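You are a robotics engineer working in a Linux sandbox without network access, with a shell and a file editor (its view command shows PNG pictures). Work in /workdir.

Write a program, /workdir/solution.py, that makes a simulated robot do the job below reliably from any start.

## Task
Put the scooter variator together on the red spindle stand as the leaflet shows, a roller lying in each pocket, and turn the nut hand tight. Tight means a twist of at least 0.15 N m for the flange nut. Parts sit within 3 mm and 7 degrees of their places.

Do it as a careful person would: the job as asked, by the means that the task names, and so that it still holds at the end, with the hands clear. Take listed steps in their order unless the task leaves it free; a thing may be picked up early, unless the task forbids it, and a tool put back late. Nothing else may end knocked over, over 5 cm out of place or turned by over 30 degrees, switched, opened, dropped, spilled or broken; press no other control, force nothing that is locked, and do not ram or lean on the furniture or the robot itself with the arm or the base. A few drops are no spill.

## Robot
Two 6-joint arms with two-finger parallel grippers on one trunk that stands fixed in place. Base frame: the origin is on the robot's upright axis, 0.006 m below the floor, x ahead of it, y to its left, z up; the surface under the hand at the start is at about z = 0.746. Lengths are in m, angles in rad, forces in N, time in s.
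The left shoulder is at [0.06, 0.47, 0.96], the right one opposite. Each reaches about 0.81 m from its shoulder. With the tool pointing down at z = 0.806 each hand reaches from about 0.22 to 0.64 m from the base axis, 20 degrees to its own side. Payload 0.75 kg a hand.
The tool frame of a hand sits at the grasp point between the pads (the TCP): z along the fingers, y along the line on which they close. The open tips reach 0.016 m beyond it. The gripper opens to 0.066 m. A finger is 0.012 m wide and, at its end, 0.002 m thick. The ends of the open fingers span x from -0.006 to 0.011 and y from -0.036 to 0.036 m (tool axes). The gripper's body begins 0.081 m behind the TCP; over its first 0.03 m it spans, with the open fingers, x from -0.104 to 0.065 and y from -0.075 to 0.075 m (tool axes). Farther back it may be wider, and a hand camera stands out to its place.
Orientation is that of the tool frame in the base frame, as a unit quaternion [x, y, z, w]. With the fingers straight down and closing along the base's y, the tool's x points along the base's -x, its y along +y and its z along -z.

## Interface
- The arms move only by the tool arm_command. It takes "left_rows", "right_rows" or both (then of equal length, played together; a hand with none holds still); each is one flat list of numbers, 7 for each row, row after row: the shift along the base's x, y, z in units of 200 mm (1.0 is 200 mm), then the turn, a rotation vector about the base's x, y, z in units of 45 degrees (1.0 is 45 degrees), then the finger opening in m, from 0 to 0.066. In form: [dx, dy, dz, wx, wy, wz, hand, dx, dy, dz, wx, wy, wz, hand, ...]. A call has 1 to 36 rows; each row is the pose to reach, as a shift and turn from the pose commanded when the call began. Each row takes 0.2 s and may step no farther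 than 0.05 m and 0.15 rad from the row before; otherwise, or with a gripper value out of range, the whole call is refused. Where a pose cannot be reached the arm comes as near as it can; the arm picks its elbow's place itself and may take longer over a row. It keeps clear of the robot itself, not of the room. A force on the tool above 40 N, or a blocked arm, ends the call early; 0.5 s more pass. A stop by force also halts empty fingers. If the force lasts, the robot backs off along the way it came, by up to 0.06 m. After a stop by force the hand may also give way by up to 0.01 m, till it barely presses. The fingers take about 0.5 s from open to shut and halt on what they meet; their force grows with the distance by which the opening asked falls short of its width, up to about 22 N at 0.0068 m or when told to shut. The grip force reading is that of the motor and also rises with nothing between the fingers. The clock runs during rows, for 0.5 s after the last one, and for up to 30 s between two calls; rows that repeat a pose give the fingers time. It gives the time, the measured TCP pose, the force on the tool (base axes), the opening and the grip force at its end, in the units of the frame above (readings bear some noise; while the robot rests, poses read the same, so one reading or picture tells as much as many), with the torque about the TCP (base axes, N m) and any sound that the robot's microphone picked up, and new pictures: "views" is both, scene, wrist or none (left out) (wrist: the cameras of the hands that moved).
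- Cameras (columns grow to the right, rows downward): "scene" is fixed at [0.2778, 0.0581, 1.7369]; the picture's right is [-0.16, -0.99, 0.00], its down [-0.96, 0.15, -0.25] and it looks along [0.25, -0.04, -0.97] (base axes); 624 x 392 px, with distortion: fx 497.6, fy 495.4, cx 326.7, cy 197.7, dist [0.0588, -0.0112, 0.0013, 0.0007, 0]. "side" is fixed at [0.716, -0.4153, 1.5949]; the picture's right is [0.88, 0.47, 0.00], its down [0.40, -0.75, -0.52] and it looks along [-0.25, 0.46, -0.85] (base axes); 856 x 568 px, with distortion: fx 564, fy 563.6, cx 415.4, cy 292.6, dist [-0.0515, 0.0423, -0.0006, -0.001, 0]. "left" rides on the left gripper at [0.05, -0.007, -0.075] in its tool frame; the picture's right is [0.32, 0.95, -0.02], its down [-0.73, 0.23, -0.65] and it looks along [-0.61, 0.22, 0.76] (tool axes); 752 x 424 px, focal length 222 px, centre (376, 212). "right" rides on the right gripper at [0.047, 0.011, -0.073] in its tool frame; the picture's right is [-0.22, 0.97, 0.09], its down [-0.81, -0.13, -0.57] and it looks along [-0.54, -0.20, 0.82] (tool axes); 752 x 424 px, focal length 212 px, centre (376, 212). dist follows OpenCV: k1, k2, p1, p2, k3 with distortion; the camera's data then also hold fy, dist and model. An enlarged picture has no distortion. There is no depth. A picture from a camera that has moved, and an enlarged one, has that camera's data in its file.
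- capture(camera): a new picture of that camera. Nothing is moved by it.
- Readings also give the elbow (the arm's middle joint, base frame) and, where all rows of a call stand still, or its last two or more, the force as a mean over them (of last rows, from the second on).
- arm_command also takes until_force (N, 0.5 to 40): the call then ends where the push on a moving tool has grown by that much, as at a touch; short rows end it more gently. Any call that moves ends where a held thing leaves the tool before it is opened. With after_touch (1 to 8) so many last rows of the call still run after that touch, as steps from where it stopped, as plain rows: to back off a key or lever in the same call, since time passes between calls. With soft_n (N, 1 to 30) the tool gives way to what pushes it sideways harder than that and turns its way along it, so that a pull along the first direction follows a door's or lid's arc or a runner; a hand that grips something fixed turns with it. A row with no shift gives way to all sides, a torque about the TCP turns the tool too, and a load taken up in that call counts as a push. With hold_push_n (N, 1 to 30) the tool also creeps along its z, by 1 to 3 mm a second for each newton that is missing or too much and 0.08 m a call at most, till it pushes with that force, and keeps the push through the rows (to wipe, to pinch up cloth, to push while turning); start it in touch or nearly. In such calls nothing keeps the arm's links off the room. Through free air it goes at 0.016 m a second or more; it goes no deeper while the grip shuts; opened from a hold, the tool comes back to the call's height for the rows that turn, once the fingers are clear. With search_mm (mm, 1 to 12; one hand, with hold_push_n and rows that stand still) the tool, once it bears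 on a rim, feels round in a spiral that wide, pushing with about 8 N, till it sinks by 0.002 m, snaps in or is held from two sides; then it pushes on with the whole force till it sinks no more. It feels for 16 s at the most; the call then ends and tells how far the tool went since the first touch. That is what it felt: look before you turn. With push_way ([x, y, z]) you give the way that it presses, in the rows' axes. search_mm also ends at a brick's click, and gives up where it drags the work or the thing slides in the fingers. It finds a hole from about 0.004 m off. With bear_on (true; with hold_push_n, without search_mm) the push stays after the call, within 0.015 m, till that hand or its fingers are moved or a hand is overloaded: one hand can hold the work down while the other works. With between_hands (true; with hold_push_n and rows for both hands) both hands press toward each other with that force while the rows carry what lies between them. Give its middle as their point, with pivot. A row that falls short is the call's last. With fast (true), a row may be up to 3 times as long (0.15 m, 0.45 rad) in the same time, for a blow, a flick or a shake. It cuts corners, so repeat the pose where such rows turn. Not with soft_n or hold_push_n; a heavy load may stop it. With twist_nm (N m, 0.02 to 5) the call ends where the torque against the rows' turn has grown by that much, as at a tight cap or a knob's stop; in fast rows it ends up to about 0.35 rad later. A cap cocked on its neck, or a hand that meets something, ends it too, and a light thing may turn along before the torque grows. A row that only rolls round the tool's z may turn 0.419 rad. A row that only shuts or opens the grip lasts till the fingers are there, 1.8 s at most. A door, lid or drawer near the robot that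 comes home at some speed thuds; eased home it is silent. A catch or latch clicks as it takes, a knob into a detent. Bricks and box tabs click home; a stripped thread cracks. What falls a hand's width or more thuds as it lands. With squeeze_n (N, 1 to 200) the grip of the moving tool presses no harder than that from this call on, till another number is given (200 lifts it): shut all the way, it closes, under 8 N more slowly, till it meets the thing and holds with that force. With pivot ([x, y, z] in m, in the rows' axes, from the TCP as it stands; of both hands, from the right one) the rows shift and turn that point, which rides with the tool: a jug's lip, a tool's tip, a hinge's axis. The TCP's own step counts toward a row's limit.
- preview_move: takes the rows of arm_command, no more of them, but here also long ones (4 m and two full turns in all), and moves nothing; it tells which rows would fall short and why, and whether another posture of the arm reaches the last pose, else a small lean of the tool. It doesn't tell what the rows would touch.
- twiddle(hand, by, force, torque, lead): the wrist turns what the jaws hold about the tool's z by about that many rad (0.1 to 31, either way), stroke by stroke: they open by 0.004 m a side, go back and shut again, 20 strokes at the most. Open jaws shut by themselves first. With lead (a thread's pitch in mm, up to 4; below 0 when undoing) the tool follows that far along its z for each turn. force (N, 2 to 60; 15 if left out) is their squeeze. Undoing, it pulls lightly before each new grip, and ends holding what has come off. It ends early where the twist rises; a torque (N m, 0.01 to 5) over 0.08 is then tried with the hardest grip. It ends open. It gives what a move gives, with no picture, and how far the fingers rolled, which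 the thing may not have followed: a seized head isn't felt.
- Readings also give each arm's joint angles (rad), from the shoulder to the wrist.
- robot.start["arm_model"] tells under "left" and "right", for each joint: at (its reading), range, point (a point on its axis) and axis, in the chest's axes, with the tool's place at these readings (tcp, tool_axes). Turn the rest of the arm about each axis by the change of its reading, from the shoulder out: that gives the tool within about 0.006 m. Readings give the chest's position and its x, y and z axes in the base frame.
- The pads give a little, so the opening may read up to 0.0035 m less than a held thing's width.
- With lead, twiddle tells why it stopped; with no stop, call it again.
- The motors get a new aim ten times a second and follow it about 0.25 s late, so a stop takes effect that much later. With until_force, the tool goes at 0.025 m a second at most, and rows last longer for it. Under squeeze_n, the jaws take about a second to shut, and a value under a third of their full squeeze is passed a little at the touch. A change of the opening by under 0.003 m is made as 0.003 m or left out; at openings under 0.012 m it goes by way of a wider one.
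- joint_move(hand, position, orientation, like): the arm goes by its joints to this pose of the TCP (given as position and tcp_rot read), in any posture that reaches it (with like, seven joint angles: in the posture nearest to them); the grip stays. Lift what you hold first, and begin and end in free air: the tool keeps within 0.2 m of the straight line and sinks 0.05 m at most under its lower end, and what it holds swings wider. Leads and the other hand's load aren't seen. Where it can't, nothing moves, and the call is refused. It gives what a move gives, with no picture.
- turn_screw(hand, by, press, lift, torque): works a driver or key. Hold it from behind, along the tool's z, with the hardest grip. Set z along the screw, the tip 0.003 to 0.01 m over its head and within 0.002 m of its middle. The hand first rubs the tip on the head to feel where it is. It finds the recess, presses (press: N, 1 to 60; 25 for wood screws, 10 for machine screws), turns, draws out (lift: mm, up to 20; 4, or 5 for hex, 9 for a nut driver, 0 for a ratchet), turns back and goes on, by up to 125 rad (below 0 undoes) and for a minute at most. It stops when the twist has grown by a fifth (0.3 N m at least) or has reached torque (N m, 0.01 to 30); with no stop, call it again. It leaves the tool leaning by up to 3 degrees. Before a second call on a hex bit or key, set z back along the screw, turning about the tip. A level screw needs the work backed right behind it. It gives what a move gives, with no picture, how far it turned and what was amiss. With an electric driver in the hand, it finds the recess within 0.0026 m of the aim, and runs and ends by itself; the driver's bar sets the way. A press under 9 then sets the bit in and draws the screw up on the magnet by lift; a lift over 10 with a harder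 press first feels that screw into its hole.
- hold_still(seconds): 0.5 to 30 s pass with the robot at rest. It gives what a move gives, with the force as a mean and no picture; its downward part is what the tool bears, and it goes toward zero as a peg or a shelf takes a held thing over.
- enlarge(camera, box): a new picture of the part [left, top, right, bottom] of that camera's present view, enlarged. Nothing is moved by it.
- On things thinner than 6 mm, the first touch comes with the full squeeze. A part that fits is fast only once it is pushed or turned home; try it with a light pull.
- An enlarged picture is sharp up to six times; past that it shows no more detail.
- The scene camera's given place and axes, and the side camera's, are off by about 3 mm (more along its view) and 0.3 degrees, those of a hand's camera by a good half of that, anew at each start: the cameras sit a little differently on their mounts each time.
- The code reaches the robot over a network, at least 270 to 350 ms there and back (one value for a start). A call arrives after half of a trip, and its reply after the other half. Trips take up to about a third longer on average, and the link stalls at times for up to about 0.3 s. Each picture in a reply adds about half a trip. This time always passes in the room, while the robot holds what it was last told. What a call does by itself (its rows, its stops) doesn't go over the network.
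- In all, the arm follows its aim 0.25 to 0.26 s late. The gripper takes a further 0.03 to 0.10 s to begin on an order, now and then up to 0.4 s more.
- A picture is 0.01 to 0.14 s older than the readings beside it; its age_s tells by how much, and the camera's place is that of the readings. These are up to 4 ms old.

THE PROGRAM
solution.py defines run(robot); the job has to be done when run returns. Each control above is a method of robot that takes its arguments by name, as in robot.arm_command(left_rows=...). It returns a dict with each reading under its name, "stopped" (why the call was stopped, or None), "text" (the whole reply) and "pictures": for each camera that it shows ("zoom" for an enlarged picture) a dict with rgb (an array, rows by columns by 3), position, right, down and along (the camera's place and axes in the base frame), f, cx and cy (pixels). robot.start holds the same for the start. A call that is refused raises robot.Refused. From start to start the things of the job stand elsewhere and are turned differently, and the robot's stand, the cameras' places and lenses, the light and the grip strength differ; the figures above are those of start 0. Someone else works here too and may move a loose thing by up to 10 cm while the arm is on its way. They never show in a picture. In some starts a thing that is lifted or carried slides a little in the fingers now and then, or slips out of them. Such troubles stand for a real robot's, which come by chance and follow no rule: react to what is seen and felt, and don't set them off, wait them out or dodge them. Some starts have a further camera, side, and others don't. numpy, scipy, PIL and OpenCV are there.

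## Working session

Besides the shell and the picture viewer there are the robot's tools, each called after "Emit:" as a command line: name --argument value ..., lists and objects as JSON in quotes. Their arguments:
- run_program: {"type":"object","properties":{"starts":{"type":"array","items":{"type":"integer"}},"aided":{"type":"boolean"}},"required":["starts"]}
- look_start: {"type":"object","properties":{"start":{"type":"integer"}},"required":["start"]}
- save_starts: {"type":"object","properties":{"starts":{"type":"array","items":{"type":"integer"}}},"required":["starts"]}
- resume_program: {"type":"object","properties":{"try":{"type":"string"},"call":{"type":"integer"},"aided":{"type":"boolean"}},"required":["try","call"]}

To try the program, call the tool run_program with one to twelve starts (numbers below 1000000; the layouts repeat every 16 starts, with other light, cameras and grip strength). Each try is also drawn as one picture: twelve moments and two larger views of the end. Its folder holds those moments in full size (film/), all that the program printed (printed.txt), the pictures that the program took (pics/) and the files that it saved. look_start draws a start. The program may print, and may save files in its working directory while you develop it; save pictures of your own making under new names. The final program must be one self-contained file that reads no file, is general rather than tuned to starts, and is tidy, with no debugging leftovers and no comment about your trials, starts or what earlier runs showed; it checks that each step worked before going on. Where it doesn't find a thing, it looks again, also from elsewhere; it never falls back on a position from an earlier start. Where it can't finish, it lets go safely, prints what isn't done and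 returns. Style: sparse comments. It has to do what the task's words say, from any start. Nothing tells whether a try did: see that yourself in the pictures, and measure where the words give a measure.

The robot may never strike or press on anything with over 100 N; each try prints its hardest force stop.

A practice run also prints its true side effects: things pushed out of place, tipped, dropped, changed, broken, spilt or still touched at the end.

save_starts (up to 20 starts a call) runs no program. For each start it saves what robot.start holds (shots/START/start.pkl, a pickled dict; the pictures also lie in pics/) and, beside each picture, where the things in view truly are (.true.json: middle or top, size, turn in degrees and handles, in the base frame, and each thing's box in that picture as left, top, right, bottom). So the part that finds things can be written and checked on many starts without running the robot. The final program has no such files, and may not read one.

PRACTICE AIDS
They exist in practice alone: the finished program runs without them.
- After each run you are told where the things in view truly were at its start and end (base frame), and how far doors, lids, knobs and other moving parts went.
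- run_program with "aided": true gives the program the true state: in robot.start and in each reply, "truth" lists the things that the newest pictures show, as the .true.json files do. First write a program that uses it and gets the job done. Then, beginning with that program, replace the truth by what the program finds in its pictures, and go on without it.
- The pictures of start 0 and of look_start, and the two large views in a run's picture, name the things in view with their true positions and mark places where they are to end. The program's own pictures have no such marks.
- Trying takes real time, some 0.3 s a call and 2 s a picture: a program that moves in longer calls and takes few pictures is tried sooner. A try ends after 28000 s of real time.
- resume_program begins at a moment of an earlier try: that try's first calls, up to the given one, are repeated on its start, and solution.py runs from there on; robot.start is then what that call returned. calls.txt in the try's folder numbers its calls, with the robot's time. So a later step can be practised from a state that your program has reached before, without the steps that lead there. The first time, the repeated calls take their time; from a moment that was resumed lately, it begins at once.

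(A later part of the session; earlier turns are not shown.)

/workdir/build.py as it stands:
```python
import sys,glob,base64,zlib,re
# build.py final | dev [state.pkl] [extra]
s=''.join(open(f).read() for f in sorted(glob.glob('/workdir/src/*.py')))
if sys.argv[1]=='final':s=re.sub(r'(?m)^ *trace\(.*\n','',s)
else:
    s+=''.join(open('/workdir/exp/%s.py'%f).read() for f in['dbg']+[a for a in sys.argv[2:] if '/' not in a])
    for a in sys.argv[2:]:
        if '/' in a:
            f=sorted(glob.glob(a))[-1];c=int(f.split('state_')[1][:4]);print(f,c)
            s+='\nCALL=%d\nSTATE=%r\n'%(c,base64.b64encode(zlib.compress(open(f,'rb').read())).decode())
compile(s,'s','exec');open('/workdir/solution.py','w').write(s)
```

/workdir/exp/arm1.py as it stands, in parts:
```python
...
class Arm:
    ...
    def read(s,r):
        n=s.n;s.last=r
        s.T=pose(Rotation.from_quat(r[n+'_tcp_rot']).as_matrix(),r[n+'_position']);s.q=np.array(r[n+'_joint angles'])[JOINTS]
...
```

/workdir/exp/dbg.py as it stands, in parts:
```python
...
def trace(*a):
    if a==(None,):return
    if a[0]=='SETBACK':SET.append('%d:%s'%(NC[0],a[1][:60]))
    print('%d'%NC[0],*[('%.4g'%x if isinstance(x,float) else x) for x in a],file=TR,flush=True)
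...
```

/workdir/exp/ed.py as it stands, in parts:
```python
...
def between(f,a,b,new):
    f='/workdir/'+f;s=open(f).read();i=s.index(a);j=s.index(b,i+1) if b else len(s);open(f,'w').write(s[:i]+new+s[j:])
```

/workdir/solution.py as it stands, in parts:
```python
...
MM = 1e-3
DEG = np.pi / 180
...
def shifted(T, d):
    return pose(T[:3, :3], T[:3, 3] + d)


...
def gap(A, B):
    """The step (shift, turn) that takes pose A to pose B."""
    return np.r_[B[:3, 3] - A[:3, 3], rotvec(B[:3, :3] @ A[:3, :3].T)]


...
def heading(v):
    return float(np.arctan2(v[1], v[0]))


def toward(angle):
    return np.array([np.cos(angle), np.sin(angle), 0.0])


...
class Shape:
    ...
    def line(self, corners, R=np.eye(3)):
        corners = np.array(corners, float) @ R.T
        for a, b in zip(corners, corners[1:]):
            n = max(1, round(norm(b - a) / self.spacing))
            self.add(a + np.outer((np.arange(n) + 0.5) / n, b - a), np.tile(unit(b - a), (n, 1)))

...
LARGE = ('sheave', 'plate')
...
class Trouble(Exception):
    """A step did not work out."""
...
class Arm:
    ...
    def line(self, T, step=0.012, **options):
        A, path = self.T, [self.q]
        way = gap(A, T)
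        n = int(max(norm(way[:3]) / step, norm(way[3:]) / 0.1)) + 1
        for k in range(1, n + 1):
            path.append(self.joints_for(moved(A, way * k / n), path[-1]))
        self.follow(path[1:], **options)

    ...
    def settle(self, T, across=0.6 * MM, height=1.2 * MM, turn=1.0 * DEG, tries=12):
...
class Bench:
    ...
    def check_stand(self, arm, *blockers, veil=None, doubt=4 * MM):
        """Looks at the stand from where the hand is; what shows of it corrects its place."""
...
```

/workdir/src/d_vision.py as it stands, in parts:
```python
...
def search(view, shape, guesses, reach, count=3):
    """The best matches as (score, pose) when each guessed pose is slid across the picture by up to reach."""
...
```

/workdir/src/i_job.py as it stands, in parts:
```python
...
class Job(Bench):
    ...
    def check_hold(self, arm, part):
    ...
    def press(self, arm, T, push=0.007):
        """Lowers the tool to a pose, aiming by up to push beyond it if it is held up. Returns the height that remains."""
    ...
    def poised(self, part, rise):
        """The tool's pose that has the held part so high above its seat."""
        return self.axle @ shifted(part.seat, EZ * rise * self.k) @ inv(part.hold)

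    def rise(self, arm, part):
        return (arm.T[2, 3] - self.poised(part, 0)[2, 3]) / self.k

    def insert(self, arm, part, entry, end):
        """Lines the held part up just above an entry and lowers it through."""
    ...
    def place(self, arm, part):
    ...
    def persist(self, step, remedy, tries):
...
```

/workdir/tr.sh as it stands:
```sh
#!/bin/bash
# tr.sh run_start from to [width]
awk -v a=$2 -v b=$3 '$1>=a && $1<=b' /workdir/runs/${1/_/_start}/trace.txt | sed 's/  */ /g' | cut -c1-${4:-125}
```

```bash
cd /workdir && cat > exp/plst.py <<'EOF'
import glob,re,sys,numpy as np
np.set_printoptions(precision=1,suppress=True)
def vec(s):return np.array(s.split(),float)
for d in sorted(sum((glob.glob('runs/%s_start*'%a) for a in sys.argv[3:]),[])):
    L=open(d+'/trace.txt').read().split('\n');kind=None;out=[]
    for i,l in enumerate(L):
        if '=====' in l:kind=l.split()[2]
        m=re.search(r'entry (\S+) \[(.*?)\]',l)
        if m and kind==sys.argv[1] and m[1]==sys.argv[2]:
            e=vec(m[2]);pr=[]
            for l2 in L[i+1:]:
                m2=re.search(r'press \S+ \[(.*?)\]',l2)
                if not m2:break
                pr.append(vec(m2[1]))
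            if pr:out.append((pr[-1][2]>2,'%s %s e%s first%s last%s'%(d[5:],l.split()[0],e[:2],pr[0][:3],pr[-1][:3])))
    for i,(f,s) in enumerate(out):
        if f or i and out[i-1][0]:print(s,'FAIL' if f else 'ok')
EOF
python3 exp/plst.py plate 22.3 022 023; python3 exp/plst.py roller 12 022 023;  python3 exp/plst.py spacer 6.3 022 023
```

```text
022_start126 451 e[ 0.1 -0.1] first[ 0.6 -0.8 17.7] last[ 0.7 -0.9 10.7] FAIL
022_start126 462 e[ 0.2 -0.4] first[ 0.5  0.2 17.6] last[-0.  -0.2 -0.4] ok
022_start128 425 e[-0.1  0.2] first[ 1.  -0.5 18.2] last[ 0.1 -0.8 11.6] FAIL
022_start128 439 e[-0.4 -0. ] first[-0.3 -0.  17.3] last[ 0.2 -0.  -0.5] ok
022_start131 506 e[-0.4  0.4] first[ 0.4 -1.2 18.4] last[ 0.7 -0.3 11.8] FAIL
022_start131 518 e[ 0.1 -0. ] first[ 1.2 -0.6 17.9] last[ 0.7 -0.2 10.3] FAIL
022_start131 535 e[ 0.2 -0.2] first[ 0.  -0.8 18.5] last[ 0.7 -0.5 17.1] FAIL
022_start131 545 e[0.2 0.5] first[-0.  -0.5 18.1] last[-0.1 -1.  -0.1] ok
023_start137 622 e[-0.2  0.2] first[ 0.2 -0.7 18.3] last[ 0.5 -0.6 12. ] FAIL
023_start137 635 e[0.  0.3] first[-0.  -0.4 17.4] last[ 0.8 -0.8 16.7] FAIL
023_start137 643 e[ 0.7 -0.8] first[-0.2  0.4 17.8] last[ 0.2  0.1 16.7] FAIL
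023_start137 653 e[-0.1  1.1] first[-0.4 -0.7 16.4] last[-0.  -1.3 -0.4] ok
023_start141 410 e[ 0.2 -0.5] first[-0.9 -0.6 18.1] last[ 0.1 -0.7 12.3] FAIL
023_start141 422 e[0.1 0.5] first[ 0.1 -0.5 17.9] last[ 0.5 -0.  -0.9] ok
023_start143 576 e[-0.3  0. ] first[ 0.1 -0.4 18.2] last[ 0.3 -0.8 11.9] FAIL
023_start143 585 e[0.2 0. ] first[ 0.7 -0.6 19. ] last[ 0.1 -0.1  0.8] ok
023_start4005 434 e[-0.3  0. ] first[-0.4 -0.4 17.3] last[-0.1 -0.4 10.5] FAIL
023_start4005 454 e[-0.2 -0.2] first[ 0.1  0.5 17. ] last[ 0.1 -0.7 10.9] FAIL
023_start4005 464 e[ 0.3 -1.1] first[-0.4 -0.2 17.2] last[-0.2  0.  10.9] FAIL
023_start4005 475 e[0.  1.2] first[-0.2 -0.7 14.8] last[ 0.1 -0.9  0.1] ok
023_start6007 475 e[-0.1  0.3] first[ 0.3 -0.9 17.6] last[ 0.1 -0.7 11.9] FAIL
023_start6007 487 e[-0.5  0.3] first[ 0.7 -0.6 17.6] last[ 0.7 -1.1 16.3] FAIL
023_start6007 496 e[ 0.4 -0.9] first[-0.6 -0.2 17.4] last[ 0.2 -0.3 11.2] FAIL
023_start6007 507 e[-0.   0.9] first[ 0.8 -0.9 17.4] last[ 0.6 -1.8 16.1] FAIL
022_start127 467 e[0.4 0.4] first[1.5 1.8 6.6] last[2.2 3.5 6.6] FAIL
022_start127 477 e[ 0.2 -0.1] first[1.1 0.4 6.6] last[1.9 2.9 6.6] FAIL
022_start127 487 e[ 0.1 -0.8] first[0.8 1.  6.7] last[1.7 3.1 6.7] FAIL
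022_start127 500 e[0.1 1.2] first[0.4 1.  6.3] last[-0.2  0.5 -0.3] ok
022_start132 346 e[-0.1 -0.2] first[0.7 2.4 6.5] last[1.2 3.8 5.8] FAIL
022_start132 357 e[ 0.1 -0.4] first[ 0.7  0.3 -0.5] last[ 0.7  0.3 -0.5] ok
022_start132 382 e[0.1 0.2] first[1.5 1.9 6.2] last[1.8 2.3 5.8] FAIL
022_start132 391 e[0.2 0.1] first[ 0.2 -0.4  2.1] last[ 0.5 -0.1 -2.4] ok
022_start134 405 e[ 0.2 -0.4] first[1.9 1.6 5.9] last[2.  2.8 5.6] FAIL
022_start134 415 e[-0.5  0.2] first[ 0.6 -0.5  3. ] last[ 1.4 -0.1  0.7] ok
023_start143 332 e[-0.3 -0.6] first[2.2 1.9 6.4] last[2.7 2.6 6.2] FAIL
023_start143 342 e[-0.1 -0.4] first[1.1 1.6 6.3] last[1.9 2.3 6. ] FAIL
023_start143 352 e[ 0.3 -0.5] first[1.3 2.4 6.3] last[1.7 3.  6.2] FAIL
023_start143 362 e[-0.3  1.1] first[1.5 1.3 6.4] last[1.8 1.8 6.3] FAIL
023_start143 401 e[ 0.2 -0.2] first[-0.6 -0.9  1.5] last[ 0.6 -0.3 -2.1] ok
023_start2056 403 e[0.1 0.2] first[1.5 1.9 6.5] last[2.4 3.3 6.1] FAIL
023_start2056 415 e[0.2 0.3] first[-0.7 -0.5  0.9] last[ 0.1 -0.2 -1.4] ok
023_start3002 379 e[0.1 0.1] first[1.  1.7 5.7] last[1.8 2.3 5.7] FAIL
023_start3002 390 e[ 0.5 -0. ] first[-0.9  0.5  2. ] last[-0.1  0.8 -1.6] ok
023_start4005 349 e[-0.1 -0.4] first[1.7 1.9 6.1] last[2.7 3.  6. ] FAIL
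023_start4005 359 e[-0.3  0.1] first[0.2 0.6 2.5] last[ 0.5  1.1 -3.1] ok
023_start5003 415 e[0.1 0.1] first[1.3 1.1 5.9] last[1.1 2.4 5.7] FAIL
023_start5003 425 e[0.4 0.1] first[1.7 1.8 6. ] last[1.7 2.7 5.9] FAIL
023_start5003 437 e[ 0.3 -0.8] first[-0.3 -0.8  0.2] last[-0.3 -0.8  0.2] ok
022_start133 576 e[-0.5 -0.3] first[ 0.6 -0.8  5.3] last[ 0.7 -1.2  4.4] FAIL
022_start133 586 e[ 0.4 -0.4] first[ 0.2 -0.   0.6] last[ 0.2 -0.   0.6] ok
023_start137 833 e[ 0.  -0.2] first[ 0.3 -0.6  5.2] last[ 0.1 -0.5  2.5] FAIL
023_start137 844 e[-0.2 -0.4] first[-0.2 -0.9  4.7] last[-0.3 -0.7  2.3] FAIL
023_start137 854 e[ 0.5 -0.6] first[-0.2 -0.4  6.5] last[-0.5 -0.4  2.1] FAIL
023_start137 868 e[-0.1  1. ] first[-0.4 -0.5  2.6] last[-0.3 -1.   0.1] ok
023_start5003 878 e[0.1 0.2] first[ 0.3 -0.8  4.8] last[ 0.1 -0.4  2.3] FAIL
```

```bash
cd /workdir && export OMP_NUM_THREADS=1 OPENBLAS_NUM_THREADS=1 && python3 - <<'EOF'
exec(open('/workdir/exp/ed.py').read())
between('src/i_job.py',"    def insert(self","    def place(self",'''    def insert(self, arm, part, entry, end):
        """Lines the held part up just above an entry and lowers it through. A retry aims against the way the tool slid."""
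        # Held against its rib, a piece clears the end of the plate's notch.
        aside = outward = (self.axle @ part.seat)[:3, 0] * 0.8 * MM * (part.kind == 'piece' and not end)
        for attempt, swerve in enumerate((0, 80, -80, 0)):
            if attempt or self.rise(arm, part) > entry + 8 and part.kind == 'piece':
                arm.line(self.poised(part, entry + 5), 0.004)
            self.check_hold(arm, part)
            self.check_stand(arm, (self.shapes[part.kind], arm.T @ part.hold), doubt=(1 if part.kind in LARGE else 3) * MM)
            height = entry + 3 if attempt else min(entry + 3, self.rise(arm, part) + 1)
            arm.settle(shifted(self.poised(part, height), aside), 0.5 * MM, 1.8 * MM)
            trace('entry', entry, gap(self.poised(part, height), arm.T) * 1e3, arm.reply[arm.side + '_force'])
            goal = shifted(self.poised(part, end), aside)
            if self.press(arm, goal) < 2 * MM:
                return
            self.check_hold(arm, part)
            if self.rise(arm, part) < end + 2:
                return
            aside = outward + toward(heading(gap(arm.T, goal)) + swerve * DEG) * 0.8 * MM
        raise Trouble(f'the {part.kind} does not go in')

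''')
EOF
python3 build.py final && python3 exp/lint.py; python3 build.py dev; wc -l solution.py; (python3 exp/reg.py new 2>&1 | cut -c1-600)
```

```text
undefined set()
attrs set()
unused {'_', 'run'}
2007 solution.py
new 62s {'boss': '1.49', 'sheave': '1.72', 'roller': '1.39', 'plate': '1.55', 'piece': '1.72', 'spacer': '1.50', 'nut': '1.57'} ['116_129 boss 0.90']
```

```bash
cd /workdir && ls runs/023_start143/state_* && cat > exp/t_hunch.py <<'EOF'
def rest(job):
    job.loose=[p for p in job.loose if p.kind!='piece'];job.tour=[]
    z=job.table+.014
    job.hunches=[('piece',np.array([.668,-.155,z]),job.table)]+[('piece',np.array([.74,-.1,z]),job.table)]*2+[('nut',np.array([.5,0,z]),job.table)]
    job.persist(partial(job.build,12),job.recover,5)
    print(len(job.fitted),len(job.hunches))
EOF
python3 build.py dev t_hunch 'runs/023_start143/state_*_11.pkl'
```

```text
runs/023_start143/state_0160_0.pkl
runs/023_start143/state_0205_1.pkl
runs/023_start143/state_0250_2.pkl
runs/023_start143/state_0279_3.pkl
runs/023_start143/state_0303_4.pkl
runs/023_start143/state_0410_5.pkl
runs/023_start143/state_0439_6.pkl
runs/023_start143/state_0494_7.pkl
runs/023_start143/state_0543_8.pkl
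runs/023_start143/state_0596_9.pkl
runs/023_start143/state_0643_10.pkl
runs/023_start143/state_0775_11.pkl
runs/023_start143/state_0952_end.pkl
runs/023_start143/state_0775_11.pkl 775
```

Emit:
resume_program --try "023_start143" --call 775

```text
start 143: the program ran to its end; ended at 1644 s after 89 calls; force stops 0; side effects: none; picture: runs/024_start143/film.png
truly, at the start (base frame, m): spindle stand middle [0.532, 0.127, 0.782], turned -56.0 degrees; drive boss middle [0.403, 0.271, 0.752], turned -103.0 degrees; sliding sheave middle [0.397, 0.412, 0.768], turned -91.0 degrees; blue roller middle [0.458, -0.059, 0.754], turned -75.0 degrees; blue roller middle [0.473, -0.115, 0.754], turned -75.0 degrees; blue roller middle [0.505, -0.046, 0.754], turned -75.0 degrees; blue roller middle [0.52, -0.103, 0.754], turned -75.0 degrees; blue roller middle [0.553, -0.033, 0.754], turned -75.0 degrees; blue roller middle [0.568, -0.09, 0.754], turned 105.0 degrees; ramp plate middle [0.536, 0.422, 0.753], turned -153.0 degrees; slide piece middle [0.668, -0.156, 0.744], turned 35.0 degrees; slide piece middle [0.58, -0.131, 0.753], turned -75.0 degrees; slide piece middle [0.479, -0.151, 0.753], turned -13.0 degrees; spacer middle [0.547, 0.3, 0.749], turned -164.0 degrees; flange nut middle [0.64, 0.35, 0.75], turned 37.0 degrees; roller board middle [0.523, -0.112, 0.741], turned -75.0 degrees
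truly, at the end (base frame, m): spindle stand middle [0.313, 0.0, 0.782], turned -46.0 degrees; drive boss middle [0.313, 0.0, 0.777], turned -135.0 degrees; sliding sheave middle [0.313, 0.0, 0.783], turned -138.0 degrees; blue roller middle [0.308, 0.024, 0.781], turned -78.0 degrees; blue roller middle [0.294, -0.017, 0.781], turned -138.0 degrees; blue roller middle [0.331, 0.016, 0.781], turned -138.0 degrees; blue roller middle [0.318, -0.025, 0.781], turned -78.0 degrees; blue roller middle [0.289, 0.007, 0.781], turned 162.0 degrees; blue roller middle [0.336, -0.008, 0.781], turned -18.0 degrees; ramp plate middle [0.312, 0.0, 0.799], turned 102.0 degrees; slide piece middle [0.287, 0.028, 0.793], turned 132.0 degrees; slide piece middle [0.301, -0.038, 0.793], turned -108.0 degrees; slide piece middle [0.35, 0.008, 0.793], turned 13.0 degrees; spacer middle [0.547, 0.3, 0.749], turned -164.0 degrees; flange nut middle [0.64, 0.35, 0.75], turned 37.0 degrees; roller board middle [0.523, -0.112, 0.741], turned -75.0 degrees
12 1
calls 864 sim 1640 real 186 cpu 24 0 setbacks
```

```bash
cd /workdir && ./tr.sh 024_143 775 800 110 | grep -v press | head -20; python3 build.py dev
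```

```text
784 seen piece 1.299 [ 668.9 -154. 744.3] 89.97 [] False
784 ===== piece 1.299
787 recognise piece 0.83 0.71 166 [ 665.1 -147. 743.4] 89.96
787 locate piece 0.83 0.70 166 [ 665.1 -147.1 743.4] d [ 0.3 0.3 -0.8] [ 0. -0.2 0. ]
787 cheapest piece 3.849
787 grasp piece 30 [ 0.5 1.1 0.7 0.1 0.7 -0.2] False 0
790 locate piece 0.88 0.80 168 [ 665.3 -147.3 743. ] d [ 0.2 -0.2 -0.4] [ 0. -0.2 -0.2]
790 cheapest piece 3.849
790 grasp piece 30 [ 0.5 1.1 0.7 0.1 0.7 -0.2] False 0
796 shut 15 15.55 23.2 [-0.4 -0.6 -0.6] [-6.8, -2.8, 0.2]
798 locate piece 0.85 0.72 111 [ 660.2 -150.4 764.5] d [ 0.7 0.3 -0.2] [-0.4 -0.2 -0.3]
798 hold change [-0.5 -0.2 0.6] [ 0.5 0. -0. ]
798 cheapest piece 2.225
798 grasp piece 39 [0.7 0.9 1.3 0.4 1.5 0.6] False 0
798 cheapest table 3.176
798 set down 29.95 [ 0.7 0.5 2.2 1.2 0.4 -2. ] [0. 1. 0.] [ 309.2 -149.5 742.7] 0
```

Emit:
run_program --starts '[144,145,146,147,148,149,150,151,152,153,158,159]'

```text
start 144: the program ran to its end; ended at 1436 s after 793 calls; force stops 0; side effects: none; picture: runs/025_start144/film.png
truly, at the start (base frame, m): spindle stand middle [0.554, -0.003, 0.791], turned 8.0 degrees; drive boss middle [0.444, 0.138, 0.773], turned -46.0 degrees; sliding sheave middle [0.422, 0.268, 0.776], turned 57.0 degrees; blue roller middle [0.458, -0.163, 0.764], turned 92.0 degrees; blue roller middle [0.472, -0.254, 0.764], turned -107.0 degrees; blue roller middle [0.516, -0.163, 0.764], turned -102.0 degrees; blue roller middle [0.524, -0.216, 0.764], turned 99.0 degrees; blue roller middle [0.585, -0.164, 0.764], turned 91.0 degrees; blue roller middle [0.578, -0.218, 0.764], turned 70.0 degrees; ramp plate middle [0.658, 0.276, 0.76], turned 92.0 degrees; slide piece middle [0.576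, -0.279, 0.763], turned 116.0 degrees; slide piece middle [0.435, -0.24, 0.763], turned -12.0 degrees; slide piece middle [0.504, -0.299, 0.763], turned 100.0 degrees; spacer middle [0.65, 0.152, 0.76], turned 145.0 degrees; flange nut middle [0.508, 0.1, 0.761], turned 154.0 degrees; roller board middle [0.522, -0.25, 0.752], turned -94.0 degrees
truly, at the end (base frame, m): spindle stand middle [0.311, -0.004, 0.791], turned 10.0 degrees; drive boss middle [0.311, -0.004, 0.787], turned -73.0 degrees; sliding sheave middle [0.311, -0.004, 0.793], turned 23.0 degrees; blue roller middle [0.314, 0.02, 0.791], turned 83.0 degrees; blue roller middle [0.334, 0.005, 0.791], turned -157.0 degrees; blue roller middle [0.309, -0.028, 0.791], turned -97.0 degrees; blue roller middle [0.289, -0.013, 0.791], turned 23.0 degrees; blue roller middle [0.291, 0.01, 0.791], turned 143.0 degrees; blue roller middle [0.331, -0.018, 0.791], turned 143.0 degrees; ramp plate middle [0.311, -0.004, 0.808], turned 22.0 degrees; slide piece middle [0.273, 0.001, 0.803], turned 173.0 degrees; slide piece middle [0.335, 0.027, 0.803], turned 53.0 degrees; slide piece middle [0.326, -0.039, 0.803], turned -67.0 degrees; spacer middle [0.311, -0.004, 0.82], turned 104.0 degrees; flange nut middle [0.311, -0.004, 0.83], turned 135.0 degrees; yellow cloth middle [0.435, -0.547, 0.769], its own corners [[0.524, -0.609, 0.753], [0.505, -0.53, 0.748], [0.488, -0.45, 0.746], [0.354, -0.62, 0.747]], 24% lying open
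The variator is together and its nut is tight.
calls 793 sim 1436 real 2267 cpu 180 1 setbacks

start 145: the program ran to its end; ended at 1842 s after 892 calls; force stops 0; side effects: none; picture: runs/025_start145/film.png
truly, at the start (base frame, m): spindle stand middle [0.502, 0.022, 0.781], turned -9.0 degrees; drive boss middle [0.585, 0.181, 0.762], turned -77.0 degrees; sliding sheave middle [0.41, 0.323, 0.763], turned 12.0 degrees; blue roller middle [0.421, -0.147, 0.754], turned -96.0 degrees; blue roller middle [0.412, -0.201, 0.754], turned -91.0 degrees; blue roller middle [0.495, -0.188, 0.754], turned -114.0 degrees; blue roller middle [0.468, -0.214, 0.754], turned -110.0 degrees; blue roller middle [0.536, -0.183, 0.754], turned -101.0 degrees; blue roller middle [0.5, -0.233, 0.754], turned 91.0 degrees; ramp plate middle [0.577, 0.303, 0.752], turned 129.0 degrees; slide piece middle [0.446, -0.318, 0.753], turned -35.0 degrees; slide piece middle [0.514, -0.331, 0.753], turned 10.0 degrees; slide piece middle [0.522, -0.15, 0.753], turned 126.0 degrees; spacer middle [0.429, 0.226, 0.749], turned -5.0 degrees; flange nut middle [0.494, 0.211, 0.75], turned -76.0 degrees; sheave board middle [0.535, 0.228, 0.74], turned -94.0 degrees
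truly, at the end (base frame, m): spindle stand middle [0.309, -0.002, 0.781], turned -7.0 degrees; drive boss middle [0.309, -0.002, 0.776], turned -115.0 degrees; sliding sheave middle [0.309, -0.002, 0.782], turned -48.0 degrees; blue roller middle [0.316, 0.021, 0.78], turned -108.0 degrees; blue roller middle [0.302, -0.025, 0.78], turned -108.0 degrees; blue roller middle [0.333, 0.003, 0.78], turned -168.0 degrees; blue roller middle [0.285, -0.007, 0.78], turned -168.0 degrees; blue roller middle [0.293, 0.016, 0.78], turned -48.0 degrees; blue roller middle [0.325, -0.02, 0.78], turned 132.0 degrees; ramp plate middle [0.308, -0.002, 0.797], turned 71.0 degrees; slide piece middle [0.301, 0.036, 0.792], turned 102.0 degrees; slide piece middle [0.345, -0.014, 0.792], turned -18.0 degrees; slide piece middle [0.28, -0.028, 0.792], turned -138.0 degrees; spacer middle [0.309, -0.002, 0.809], turned -35.0 degrees; flange nut middle [0.309, -0.002, 0.819], turned -33.0 degrees; yellow cloth middle [0.377, -0.519, 0.758], its own corners [[0.464, -0.585, 0.743], [0.448, -0.505, 0.737], [0.435, -0.425, 0.736], [0.293, -0.588, 0.736]], 24% lying open
The variator is together and its nut is tight.
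calls 892 sim 1842 real 2771 cpu 386 5 setbacks

start 146: the program ran to its end; ended at 1485 s after 751 calls; force stops 0; side effects: none; picture: runs/025_start146/film.png
truly, at the start (base frame, m): spindle stand middle [0.487, 0.023, 0.785], turned -85.0 degrees; drive boss middle [0.519, 0.186, 0.767], turned -87.0 degrees; sliding sheave middle [0.448, 0.314, 0.773], turned -58.0 degrees; blue roller middle [0.456, -0.087, 0.757], turned -92.0 degrees; blue roller middle [0.43, -0.188, 0.757], turned 72.0 degrees; blue roller middle [0.513, -0.14, 0.757], turned 92.0 degrees; blue roller middle [0.514, -0.171, 0.757], turned 83.0 degrees; blue roller middle [0.55, -0.105, 0.757], turned 76.0 degrees; blue roller middle [0.553, -0.193, 0.757], turned 80.0 degrees; ramp plate middle [0.645, 0.316, 0.757], turned 122.0 degrees; slide piece middle [0.532, -0.281, 0.756], turned 35.0 degrees; slide piece middle [0.507, -0.288, 0.756], turned 35.0 degrees; slide piece middle [0.538, -0.242, 0.756], turned 48.0 degrees; spacer middle [0.606, 0.127, 0.749], turned -35.0 degrees; flange nut middle [0.637, 0.234, 0.755], turned 53.0 degrees; sheave board middle [0.542, 0.247, 0.744], turned -97.0 degrees
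truly, at the end (base frame, m): spindle stand middle [0.312, 0.004, 0.785], turned -79.0 degrees; drive boss middle [0.312, 0.004, 0.781], turned -123.0 degrees; sliding sheave middle [0.312, 0.004, 0.787], turned -106.0 degrees; blue roller middle [0.318, 0.027, 0.785], turned -106.0 degrees; blue roller middle [0.305, -0.02, 0.785], turned 74.0 degrees; blue roller middle [0.336, 0.01, 0.785], turned 14.0 degrees; blue roller middle [0.294, 0.021, 0.785], turned 134.0 degrees; blue roller middle [0.288, -0.003, 0.785], turned 14.0 degrees; blue roller middle [0.329, -0.014, 0.785], turned 134.0 degrees; ramp plate middle [0.311, 0.003, 0.802], turned 133.0 degrees; slide piece middle [0.321, -0.034, 0.797], turned -76.0 degrees; slide piece middle [0.274, 0.015, 0.797], turned 164.0 degrees; slide piece middle [0.34, 0.031, 0.797], turned 44.0 degrees; spacer middle [0.312, 0.004, 0.815], turned -92.0 degrees; flange nut middle [0.312, 0.004, 0.825], turned 64.0 degrees; yellow cloth middle [0.417, -0.501, 0.762], its own corners [[0.506, -0.563, 0.747], [0.487, -0.484, 0.741], [0.47, -0.404, 0.74], [0.336, -0.574, 0.74]], 24% lying open
The variator is together and its nut is tight.
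calls 751 sim 1485 real 2376 cpu 214 0 setbacks

start 147: the program ran to its end; ended at 1528 s after 762 calls; force stops 0; side effects: none; picture: runs/025_start147/film.png
truly, at the start (base frame, m): spindle stand middle [0.513, 0.083, 0.779], turned -177.0 degrees; drive boss middle [0.634, 0.226, 0.759], turned -8.0 degrees; sliding sheave middle [0.458, 0.371, 0.765], turned 40.0 degrees; blue roller middle [0.496, -0.104, 0.751], turned 70.0 degrees; blue roller middle [0.463, -0.136, 0.751], turned 86.0 degrees; blue roller middle [0.528, -0.094, 0.751], turned -105.0 degrees; blue roller middle [0.531, -0.174, 0.751], turned -91.0 degrees; blue roller middle [0.591, -0.138, 0.751], turned 85.0 degrees; blue roller middle [0.564, -0.157, 0.751], turned -126.0 degrees; ramp plate middle [0.644, 0.375, 0.749], turned -150.0 degrees; slide piece middle [0.559, -0.278, 0.75], turned 162.0 degrees; slide piece middle [0.454, -0.188, 0.75], turned -12.0 degrees; slide piece middle [0.455, -0.068, 0.75], turned -57.0 degrees; spacer middle [0.449, 0.271, 0.747], turned -14.0 degrees; flange nut middle [0.537, 0.237, 0.748], turned -7.0 degrees; roller board middle [0.526, -0.165, 0.739], turned -107.0 degrees
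truly, at the end (base frame, m): spindle stand middle [0.32, 0.002, 0.779], turned 175.0 degrees; drive boss middle [0.32, 0.002, 0.774], turned -46.0 degrees; sliding sheave middle [0.32, 0.002, 0.78], turned -34.0 degrees; blue roller middle [0.318, -0.022, 0.778], turned 86.0 degrees; blue roller middle [0.322, 0.026, 0.778], turned 86.0 degrees; blue roller middle [0.342, 0.013, 0.778], turned -154.0 degrees; blue roller middle [0.298, -0.009, 0.778], turned -154.0 degrees; blue roller middle [0.34, -0.012, 0.778], turned 146.0 degrees; blue roller middle [0.3, 0.016, 0.778], turned -34.0 degrees; ramp plate middle [0.32, 0.002, 0.795], turned -155.0 degrees; slide piece middle [0.358, -0.001, 0.79], turned -4.0 degrees; slide piece middle [0.303, 0.037, 0.79], turned 116.0 degrees; slide piece middle [0.298, -0.03, 0.79], turned -124.0 degrees; spacer middle [0.32, 0.002, 0.807], turned -53.0 degrees; flange nut middle [0.32, 0.002, 0.817], turned 123.0 degrees; yellow cloth middle [0.471, -0.48, 0.756], its own corners [[0.565, -0.535, 0.741], [0.54, -0.458, 0.735], [0.517, -0.379, 0.734], [0.396, -0.558, 0.734]], 24% lying open
The variator is together and its nut is tight.
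calls 762 sim 1528 real 2542 cpu 270 0 setbacks

start 148: the program ran to its end; ended at 1408 s after 732 calls; force stops 0; side effects: none; picture: runs/025_start148/film.png
truly, at the start (base frame, m): spindle stand middle [0.462, -0.038, 0.79], turned -104.0 degrees; drive boss middle [0.519, 0.041, 0.756], turned 158.0 degrees; sliding sheave middle [0.43, 0.259, 0.769], turned 16.0 degrees; blue roller middle [0.458, -0.179, 0.764], turned -101.0 degrees; blue roller middle [0.438, -0.254, 0.764], turned -79.0 degrees; blue roller middle [0.478, -0.205, 0.764], turned -90.0 degrees; blue roller middle [0.474, -0.262, 0.764], turned -87.0 degrees; blue roller middle [0.542, -0.185, 0.764], turned -90.0 degrees; blue roller middle [0.53, -0.273, 0.764], turned -106.0 degrees; ramp plate middle [0.698, 0.215, 0.762], turned 90.0 degrees; slide piece middle [0.566, -0.268, 0.763], turned 102.0 degrees; slide piece middle [0.411, -0.209, 0.763], turned 118.0 degrees; slide piece middle [0.406, -0.259, 0.763], turned 7.0 degrees; spacer middle [0.488, 0.155, 0.76], turned -28.0 degrees; flange nut middle [0.465, 0.097, 0.761], turned 143.0 degrees; roller board middle [0.49, -0.251, 0.751], turned -93.0 degrees
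truly, at the end (base frame, m): spindle stand middle [0.317, -0.005, 0.79], turned -103.0 degrees; drive boss middle [0.317, -0.005, 0.786], turned -40.0 degrees; sliding sheave middle [0.317, -0.005, 0.792], turned -31.0 degrees; blue roller middle [0.338, 0.007, 0.789], turned -151.0 degrees; blue roller middle [0.316, -0.029, 0.789], turned -91.0 degrees; blue roller middle [0.318, 0.019, 0.789], turned -91.0 degrees; blue roller middle [0.297, 0.008, 0.79], turned -31.0 degrees; blue roller middle [0.296, -0.016, 0.79], turned -151.0 degrees; blue roller middle [0.337, -0.017, 0.789], turned -31.0 degrees; ramp plate middle [0.316, -0.005, 0.807], turned 88.0 degrees; slide piece middle [0.355, -0.006, 0.801], turned -1.0 degrees; slide piece middle [0.297, -0.036, 0.801], turned -121.0 degrees; slide piece middle [0.299, 0.029, 0.801], turned 118.0 degrees; spacer middle [0.317, -0.005, 0.818], turned -54.0 degrees; flange nut middle [0.317, -0.005, 0.828], turned -157.0 degrees; yellow cloth middle [0.391, -0.566, 0.769], its own corners [[0.477, -0.632, 0.753], [0.462, -0.553, 0.747], [0.45, -0.472, 0.746], [0.307, -0.634, 0.747]], 24% lying open
The variator is together and its nut is tight.
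calls 732 sim 1407 real 2365 cpu 253 0 setbacks

start 149: the program ran to its end; ended at 1531 s after 804 calls; force stops 0; side effects: none; picture: runs/025_start149/film.png
truly, at the start (base frame, m): spindle stand middle [0.543, 0.04, 0.79], turned 179.0 degrees; drive boss middle [0.599, 0.202, 0.771], turned -170.0 degrees; sliding sheave middle [0.467, 0.365, 0.77], turned 178.0 degrees; blue roller middle [0.449, -0.11, 0.762], turned -136.0 degrees; blue roller middle [0.434, -0.182, 0.763], turned -114.0 degrees; blue roller middle [0.482, -0.154, 0.762], turned 55.0 degrees; blue roller middle [0.467, -0.199, 0.762], turned 73.0 degrees; blue roller middle [0.537, -0.167, 0.762], turned 71.0 degrees; blue roller middle [0.532, -0.253, 0.762], turned 74.0 degrees; ramp plate middle [0.683, 0.316, 0.762], turned -146.0 degrees; slide piece middle [0.448, -0.242, 0.762], turned 88.0 degrees; slide piece middle [0.573, -0.197, 0.762], turned -127.0 degrees; slide piece middle [0.553, -0.284, 0.762], turned 50.0 degrees; spacer middle [0.618, 0.157, 0.759], turned 138.0 degrees; flange nut middle [0.548, 0.217, 0.76], turned 144.0 degrees; roller board middle [0.478, -0.213, 0.75], turned -114.0 degrees
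truly, at the end (base frame, m): spindle stand middle [0.314, -0.007, 0.79], turned -178.0 degrees; drive boss middle [0.314, -0.007, 0.786], turned 155.0 degrees; sliding sheave middle [0.314, -0.007, 0.791], turned 140.0 degrees; blue roller middle [0.336, 0.002, 0.789], turned -160.0 degrees; blue roller middle [0.291, -0.016, 0.789], turned -160.0 degrees; blue roller middle [0.317, 0.017, 0.789], turned 80.0 degrees; blue roller middle [0.31, -0.031, 0.789], turned 80.0 degrees; blue roller middle [0.295, 0.009, 0.789], turned 140.0 degrees; blue roller middle [0.333, -0.022, 0.789], turned -40.0 degrees; ramp plate middle [0.314, -0.008, 0.807], turned 139.0 degrees; slide piece middle [0.339, 0.022, 0.801], turned 50.0 degrees; slide piece middle [0.327, -0.043, 0.801], turned -70.0 degrees; slide piece middle [0.276, 0.0, 0.801], turned 170.0 degrees; spacer middle [0.314, -0.007, 0.818], turned 96.0 degrees; flange nut middle [0.314, -0.007, 0.828], turned 105.0 degrees; yellow cloth middle [0.411, -0.495, 0.767], its own corners [[0.497, -0.561, 0.752], [0.482, -0.482, 0.746], [0.469, -0.401, 0.745], [0.327, -0.563, 0.745]], 24% lying open
The variator is together and its nut is tight.
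calls 804 sim 1531 real 2504 cpu 233 1 setbacks

start 150: the program ran to its end; ended at 1651 s after 829 calls; force stops 0; side effects: none; picture: runs/025_start150/film.png
truly, at the start (base frame, m): spindle stand middle [0.53, -0.048, 0.791], turned 96.0 degrees; drive boss middle [0.645, 0.033, 0.772], turned -63.0 degrees; sliding sheave middle [0.504, 0.244, 0.777], turned 108.0 degrees; blue roller middle [0.46, -0.237, 0.764], turned 101.0 degrees; blue roller middle [0.461, -0.297, 0.764], turned 99.0 degrees; blue roller middle [0.501, -0.241, 0.764], turned 91.0 degrees; blue roller middle [0.501, -0.29, 0.764], turned 97.0 degrees; blue roller middle [0.585, -0.247, 0.764], turned 93.0 degrees; blue roller middle [0.555, -0.312, 0.764], turned 106.0 degrees; ramp plate middle [0.718, 0.216, 0.762], turned 175.0 degrees; slide piece middle [0.431, -0.302, 0.763], turned 123.0 degrees; slide piece middle [0.641, -0.269, 0.753], turned 23.0 degrees; slide piece middle [0.513, -0.404, 0.763], turned -32.0 degrees; spacer middle [0.609, 0.241, 0.76], turned -151.0 degrees; flange nut middle [0.631, 0.101, 0.761], turned 112.0 degrees; roller board middle [0.522, -0.321, 0.752], turned -89.0 degrees
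truly, at the end (base frame, m): spindle stand middle [0.329, -0.004, 0.791], turned 108.0 degrees; drive boss middle [0.329, -0.003, 0.786], turned -142.0 degrees; sliding sheave middle [0.329, -0.003, 0.792], turned 88.0 degrees; blue roller middle [0.35, 0.007, 0.79], turned 28.0 degrees; blue roller middle [0.309, -0.015, 0.79], turned 28.0 degrees; blue roller middle [0.33, 0.02, 0.79], turned 88.0 degrees; blue roller middle [0.328, -0.027, 0.79], turned 88.0 degrees; blue roller middle [0.309, 0.01, 0.79], turned 148.0 degrees; blue roller middle [0.349, -0.016, 0.79], turned 148.0 degrees; ramp plate middle [0.329, -0.004, 0.807], turned 87.0 degrees; slide piece middle [0.309, -0.035, 0.802], turned -123.0 degrees; slide piece middle [0.367, -0.005, 0.802], turned -2.0 degrees; slide piece middle [0.312, 0.03, 0.802], turned 119.0 degrees; spacer middle [0.329, -0.004, 0.819], turned 167.0 degrees; flange nut middle [0.329, -0.004, 0.828], turned -82.0 degrees; roller board middle [0.522, -0.321, 0.752], turned -89.0 degrees
The variator is together and its nut is tight.
calls 829 sim 1651 real 2561 cpu 279 2 setbacks

start 151: the program ran to its end; ended at 1428 s after 770 calls; force stops 0; side effects: none; picture: runs/025_start151/film.png
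truly, at the start (base frame, m): spindle stand middle [0.492, 0.101, 0.787], turned 122.0 degrees; drive boss middle [0.507, 0.369, 0.767], turned 63.0 degrees; sliding sheave middle [0.367, 0.389, 0.767], turned 58.0 degrees; blue roller middle [0.474, -0.046, 0.759], turned 94.0 degrees; blue roller middle [0.467, -0.102, 0.759], turned 79.0 degrees; blue roller middle [0.495, -0.078, 0.759], turned 86.0 degrees; blue roller middle [0.513, -0.119, 0.759], turned 94.0 degrees; blue roller middle [0.556, -0.04, 0.759], turned 102.0 degrees; blue roller middle [0.554, -0.095, 0.759], turned 102.0 degrees; ramp plate middle [0.626, 0.407, 0.757], turned -87.0 degrees; slide piece middle [0.517, -0.21, 0.758], turned 113.0 degrees; slide piece middle [0.491, -0.164, 0.758], turned 99.0 degrees; slide piece middle [0.468, -0.237, 0.748], turned -167.0 degrees; spacer middle [0.557, 0.325, 0.755], turned 57.0 degrees; flange nut middle [0.492, 0.287, 0.756], turned 151.0 degrees; roller board middle [0.514, -0.128, 0.747], turned -86.0 degrees
truly, at the end (base frame, m): spindle stand middle [0.323, 0.004, 0.787], turned 128.0 degrees; drive boss middle [0.323, 0.004, 0.782], turned 7.0 degrees; sliding sheave middle [0.323, 0.004, 0.788], turned 19.0 degrees; blue roller middle [0.328, 0.028, 0.786], turned 79.0 degrees; blue roller middle [0.319, -0.02, 0.786], turned 79.0 degrees; blue roller middle [0.346, 0.012, 0.786], turned 19.0 degrees; blue roller middle [0.305, 0.02, 0.786], turned 139.0 degrees; blue roller middle [0.3, -0.005, 0.786], turned 19.0 degrees; blue roller middle [0.342, -0.012, 0.786], turned 139.0 degrees; ramp plate middle [0.324, 0.004, 0.803], turned -102.0 degrees; slide piece middle [0.286, 0.011, 0.798], turned 169.0 degrees; slide piece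 middle [0.349, 0.033, 0.798], turned 49.0 degrees; slide piece middle [0.335, -0.033, 0.798], turned -71.0 degrees; spacer middle [0.323, 0.004, 0.815], turned 17.0 degrees; flange nut middle [0.323, 0.004, 0.825], turned 34.0 degrees; yellow cloth middle [0.481, -0.43, 0.764], its own corners [[0.578, -0.479, 0.748], [0.548, -0.404, 0.743], [0.521, -0.327, 0.741], [0.41, -0.512, 0.742]], 24% lying open
The variator is together and its nut is tight.
calls 770 sim 1428 real 2265 cpu 202 3 setbacks

start 152: the program ran to its end; ended at 1363 s after 728 calls; force stops 0; side effects: none; picture: runs/025_start152/film.png
truly, at the start (base frame, m): spindle stand middle [0.501, 0.046, 0.782], turned 2.0 degrees; drive boss middle [0.482, 0.164, 0.762], turned -121.0 degrees; sliding sheave middle [0.443, 0.29, 0.768], turned 100.0 degrees; blue roller middle [0.432, -0.11, 0.754], turned -106.0 degrees; blue roller middle [0.43, -0.157, 0.754], turned 105.0 degrees; blue roller middle [0.481, -0.114, 0.754], turned 73.0 degrees; blue roller middle [0.442, -0.188, 0.754], turned 73.0 degrees; blue roller middle [0.512, -0.126, 0.755], turned 86.0 degrees; blue roller middle [0.52, -0.169, 0.754], turned 88.0 degrees; ramp plate middle [0.611, 0.345, 0.752], turned -97.0 degrees; slide piece middle [0.472, -0.263, 0.753], turned -143.0 degrees; slide piece middle [0.421, -0.24, 0.753], turned -164.0 degrees; slide piece middle [0.525, -0.23, 0.753], turned 19.0 degrees; spacer middle [0.549, 0.244, 0.749], turned -123.0 degrees; flange nut middle [0.547, 0.204, 0.75], turned -80.0 degrees; roller board middle [0.46, -0.189, 0.741], turned -94.0 degrees
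truly, at the end (base frame, m): spindle stand middle [0.336, 0.004, 0.782], turned 3.0 degrees; drive boss middle [0.336, 0.004, 0.778], turned -142.0 degrees; sliding sheave middle [0.336, 0.004, 0.784], turned 83.0 degrees; blue roller middle [0.359, 0.014, 0.782], turned -157.0 degrees; blue roller middle [0.313, -0.006, 0.782], turned 23.0 degrees; blue roller middle [0.339, 0.029, 0.782], turned 83.0 degrees; blue roller middle [0.356, -0.011, 0.782], turned -37.0 degrees; blue roller middle [0.333, -0.021, 0.782], turned 83.0 degrees; blue roller middle [0.316, 0.019, 0.782], turned -37.0 degrees; ramp plate middle [0.336, 0.003, 0.8], turned -158.0 degrees; slide piece middle [0.375, -0.001, 0.794], turned -8.0 degrees; slide piece middle [0.312, -0.027, 0.794], turned -128.0 degrees; slide piece middle [0.321, 0.041, 0.794], turned 113.0 degrees; spacer middle [0.336, 0.003, 0.812], turned -168.0 degrees; flange nut middle [0.336, 0.004, 0.822], turned 23.0 degrees; yellow cloth middle [0.419, -0.497, 0.758], its own corners [[0.511, -0.555, 0.743], [0.488, -0.477, 0.737], [0.468, -0.398, 0.736], [0.341, -0.573, 0.736]], 24% lying open
The variator is together and its nut is tight.
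calls 728 sim 1362 real 2162 cpu 174 0 setbacks

start 153: the program ran to its end; ended at 1882 s after 1078 calls; force stops 0; side effects: none; picture: runs/025_start153/film.png
truly, at the start (base frame, m): spindle stand middle [0.539, 0.053, 0.797], turned 157.0 degrees; drive boss middle [0.655, 0.166, 0.776], turned 28.0 degrees; sliding sheave middle [0.515, 0.377, 0.782], turned -107.0 degrees; blue roller middle [0.463, -0.063, 0.768], turned -104.0 degrees; blue roller middle [0.449, -0.119, 0.768], turned -104.0 degrees; blue roller middle [0.506, -0.088, 0.768], turned 78.0 degrees; blue roller middle [0.496, -0.131, 0.768], turned -104.0 degrees; blue roller middle [0.557, -0.086, 0.768], turned -104.0 degrees; blue roller middle [0.543, -0.143, 0.768], turned -104.0 degrees; ramp plate middle [0.674, 0.326, 0.766], turned -143.0 degrees; slide piece middle [0.562, -0.241, 0.767], turned -19.0 degrees; slide piece middle [0.479, -0.198, 0.767], turned -77.0 degrees; slide piece middle [0.522, -0.266, 0.757], turned -36.0 degrees; spacer middle [0.478, 0.247, 0.763], turned -22.0 degrees; flange nut middle [0.529, 0.193, 0.764], turned 161.0 degrees; roller board middle [0.493, -0.141, 0.755], turned -104.0 degrees
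truly, at the end (base frame, m): spindle stand middle [0.299, -0.012, 0.797], turned 162.0 degrees; drive boss middle [0.299, -0.011, 0.792], turned -9.0 degrees; sliding sheave middle [0.299, -0.011, 0.798], turned -153.0 degrees; blue roller middle [0.32, -0.025, 0.796], turned -33.0 degrees; blue roller middle [0.3, 0.014, 0.796], turned -93.0 degrees; blue roller middle [0.322, 0.0, 0.796], turned 27.0 degrees; blue roller middle [0.297, -0.036, 0.796], turned -93.0 degrees; blue roller middle [0.276, -0.022, 0.796], turned -153.0 degrees; blue roller middle [0.278, 0.003, 0.796], turned -33.0 degrees; ramp plate middle [0.299, -0.012, 0.814], turned -154.0 degrees; slide piece middle [0.339, -0.014, 0.809], turned -3.0 degrees; slide piece middle [0.277, -0.045, 0.809], turned -123.0 degrees; slide piece middle [0.281, 0.025, 0.809], turned 117.0 degrees; spacer middle [0.299, -0.012, 0.826], turned -60.0 degrees; flange nut middle [0.299, -0.012, 0.837], turned -62.0 degrees; yellow cloth middle [0.433, -0.453, 0.773], its own corners [[0.52, -0.519, 0.757], [0.504, -0.439, 0.751], [0.49, -0.359, 0.75], [0.35, -0.523, 0.751]], 24% lying open
The variator is together and its nut is tight.
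calls 1078 sim 1882 real 2819 cpu 196 10 setbacks

start 158: the program ran to its end; ended at 1524 s after 757 calls; force stops 0; side effects: none; picture: runs/025_start158/film.png
truly, at the start (base frame, m): spindle stand middle [0.493, 0.07, 0.784], turned 158.0 degrees; drive boss middle [0.692, 0.318, 0.754], turned 87.0 degrees; sliding sheave middle [0.447, 0.404, 0.764], turned 25.0 degrees; blue roller middle [0.431, -0.093, 0.756], turned -97.0 degrees; blue roller middle [0.424, -0.152, 0.756], turned -97.0 degrees; blue roller middle [0.48, -0.099, 0.756], turned -97.0 degrees; blue roller middle [0.473, -0.158, 0.756], turned -97.0 degrees; blue roller middle [0.529, -0.105, 0.756], turned -97.0 degrees; blue roller middle [0.522, -0.164, 0.756], turned -97.0 degrees; ramp plate middle [0.584, 0.304, 0.755], turned 95.0 degrees; slide piece middle [0.463, -0.28, 0.742], turned 47.0 degrees; slide piece middle [0.577, -0.241, 0.745], turned 102.0 degrees; slide piece middle [0.384, -0.116, 0.755], turned -147.0 degrees; spacer middle [0.582, 0.374, 0.752], turned 156.0 degrees; flange nut middle [0.625, 0.371, 0.753], turned -83.0 degrees; sheave board middle [0.545, 0.292, 0.742], turned -81.0 degrees
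truly, at the end (base frame, m): spindle stand middle [0.31, -0.005, 0.784], turned 155.0 degrees; drive boss middle [0.31, -0.005, 0.779], turned 44.0 degrees; sliding sheave middle [0.31, -0.005, 0.785], turned -28.0 degrees; blue roller middle [0.331, 0.008, 0.783], turned -148.0 degrees; blue roller middle [0.309, 0.02, 0.783], turned -88.0 degrees; blue roller middle [0.289, -0.019, 0.783], turned -148.0 degrees; blue roller middle [0.311, -0.03, 0.783], turned -88.0 degrees; blue roller middle [0.331, -0.017, 0.783], turned 152.0 degrees; blue roller middle [0.288, 0.006, 0.783], turned -28.0 degrees; ramp plate middle [0.309, -0.005, 0.801], turned 91.0 degrees; slide piece middle [0.349, -0.004, 0.795], turned 2.0 degrees; slide piece middle [0.289, 0.029, 0.795], turned 122.0 degrees; slide piece middle [0.291, -0.039, 0.795], turned -118.0 degrees; spacer middle [0.31, -0.005, 0.813], turned 106.0 degrees; flange nut middle [0.31, -0.005, 0.823], turned 151.0 degrees; yellow cloth middle [0.391, -0.455, 0.759], its own corners [[0.479, -0.526, 0.745], [0.462, -0.442, 0.739], [0.45, -0.361, 0.738], [0.306, -0.523, 0.738]], 25% lying open
The variator is together and its nut is tight.
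calls 757 sim 1524 real 2523 cpu 289 1 setbacks

start 159: the program ran to its end; ended at 1752 s after 886 calls; force stops 0; side effects: none; picture: runs/025_start159/film.png
truly, at the start (base frame, m): spindle stand middle [0.532, 0.128, 0.782], turned -56.0 degrees; drive boss middle [0.403, 0.272, 0.752], turned -103.0 degrees; sliding sheave middle [0.396, 0.412, 0.768], turned -91.0 degrees; blue roller middle [0.458, -0.058, 0.754], turned -75.0 degrees; blue roller middle [0.473, -0.115, 0.754], turned -75.0 degrees; blue roller middle [0.505, -0.046, 0.754], turned -75.0 degrees; blue roller middle [0.521, -0.102, 0.754], turned -75.0 degrees; blue roller middle [0.553, -0.033, 0.754], turned -75.0 degrees; blue roller middle [0.568, -0.09, 0.754], turned 105.0 degrees; ramp plate middle [0.536, 0.422, 0.753], turned -153.0 degrees; slide piece middle [0.668, -0.156, 0.744], turned 35.0 degrees; slide piece middle [0.58, -0.131, 0.753], turned -75.0 degrees; slide piece middle [0.479, -0.151, 0.753], turned -13.0 degrees; spacer middle [0.547, 0.3, 0.749], turned -164.0 degrees; flange nut middle [0.64, 0.35, 0.75], turned 37.0 degrees; sheave board middle [0.517, 0.371, 0.74], turned -68.0 degrees
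truly, at the end (base frame, m): spindle stand middle [0.322, 0.004, 0.782], turned -46.0 degrees; drive boss middle [0.322, 0.004, 0.777], turned -132.0 degrees; sliding sheave middle [0.322, 0.004, 0.783], turned -149.0 degrees; blue roller middle [0.322, 0.029, 0.781], turned -89.0 degrees; blue roller middle [0.323, -0.021, 0.781], turned -89.0 degrees; blue roller middle [0.344, 0.017, 0.781], turned -149.0 degrees; blue roller middle [0.3, 0.016, 0.781], turned 151.0 degrees; blue roller middle [0.301, -0.008, 0.781], turned -149.0 degrees; blue roller middle [0.344, -0.008, 0.781], turned 151.0 degrees; ramp plate middle [0.322, 0.004, 0.798], turned -150.0 degrees; slide piece middle [0.362, 0.005, 0.793], turned 0.0 degrees; slide piece middle [0.303, -0.03, 0.793], turned -119.0 degrees; slide piece middle [0.302, 0.038, 0.793], turned 121.0 degrees; spacer middle [0.322, 0.004, 0.811], turned 155.0 degrees; flange nut middle [0.322, 0.004, 0.821], turned -75.0 degrees; yellow cloth middle [0.509, -0.404, 0.758], its own corners [[0.607, -0.451, 0.743], [0.576, -0.377, 0.737], [0.546, -0.3, 0.736], [0.441, -0.489, 0.736]], 24% lying open
The variator is together and its nut is tight.
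calls 886 sim 1752 real 2692 cpu 308 2 setbacks
```

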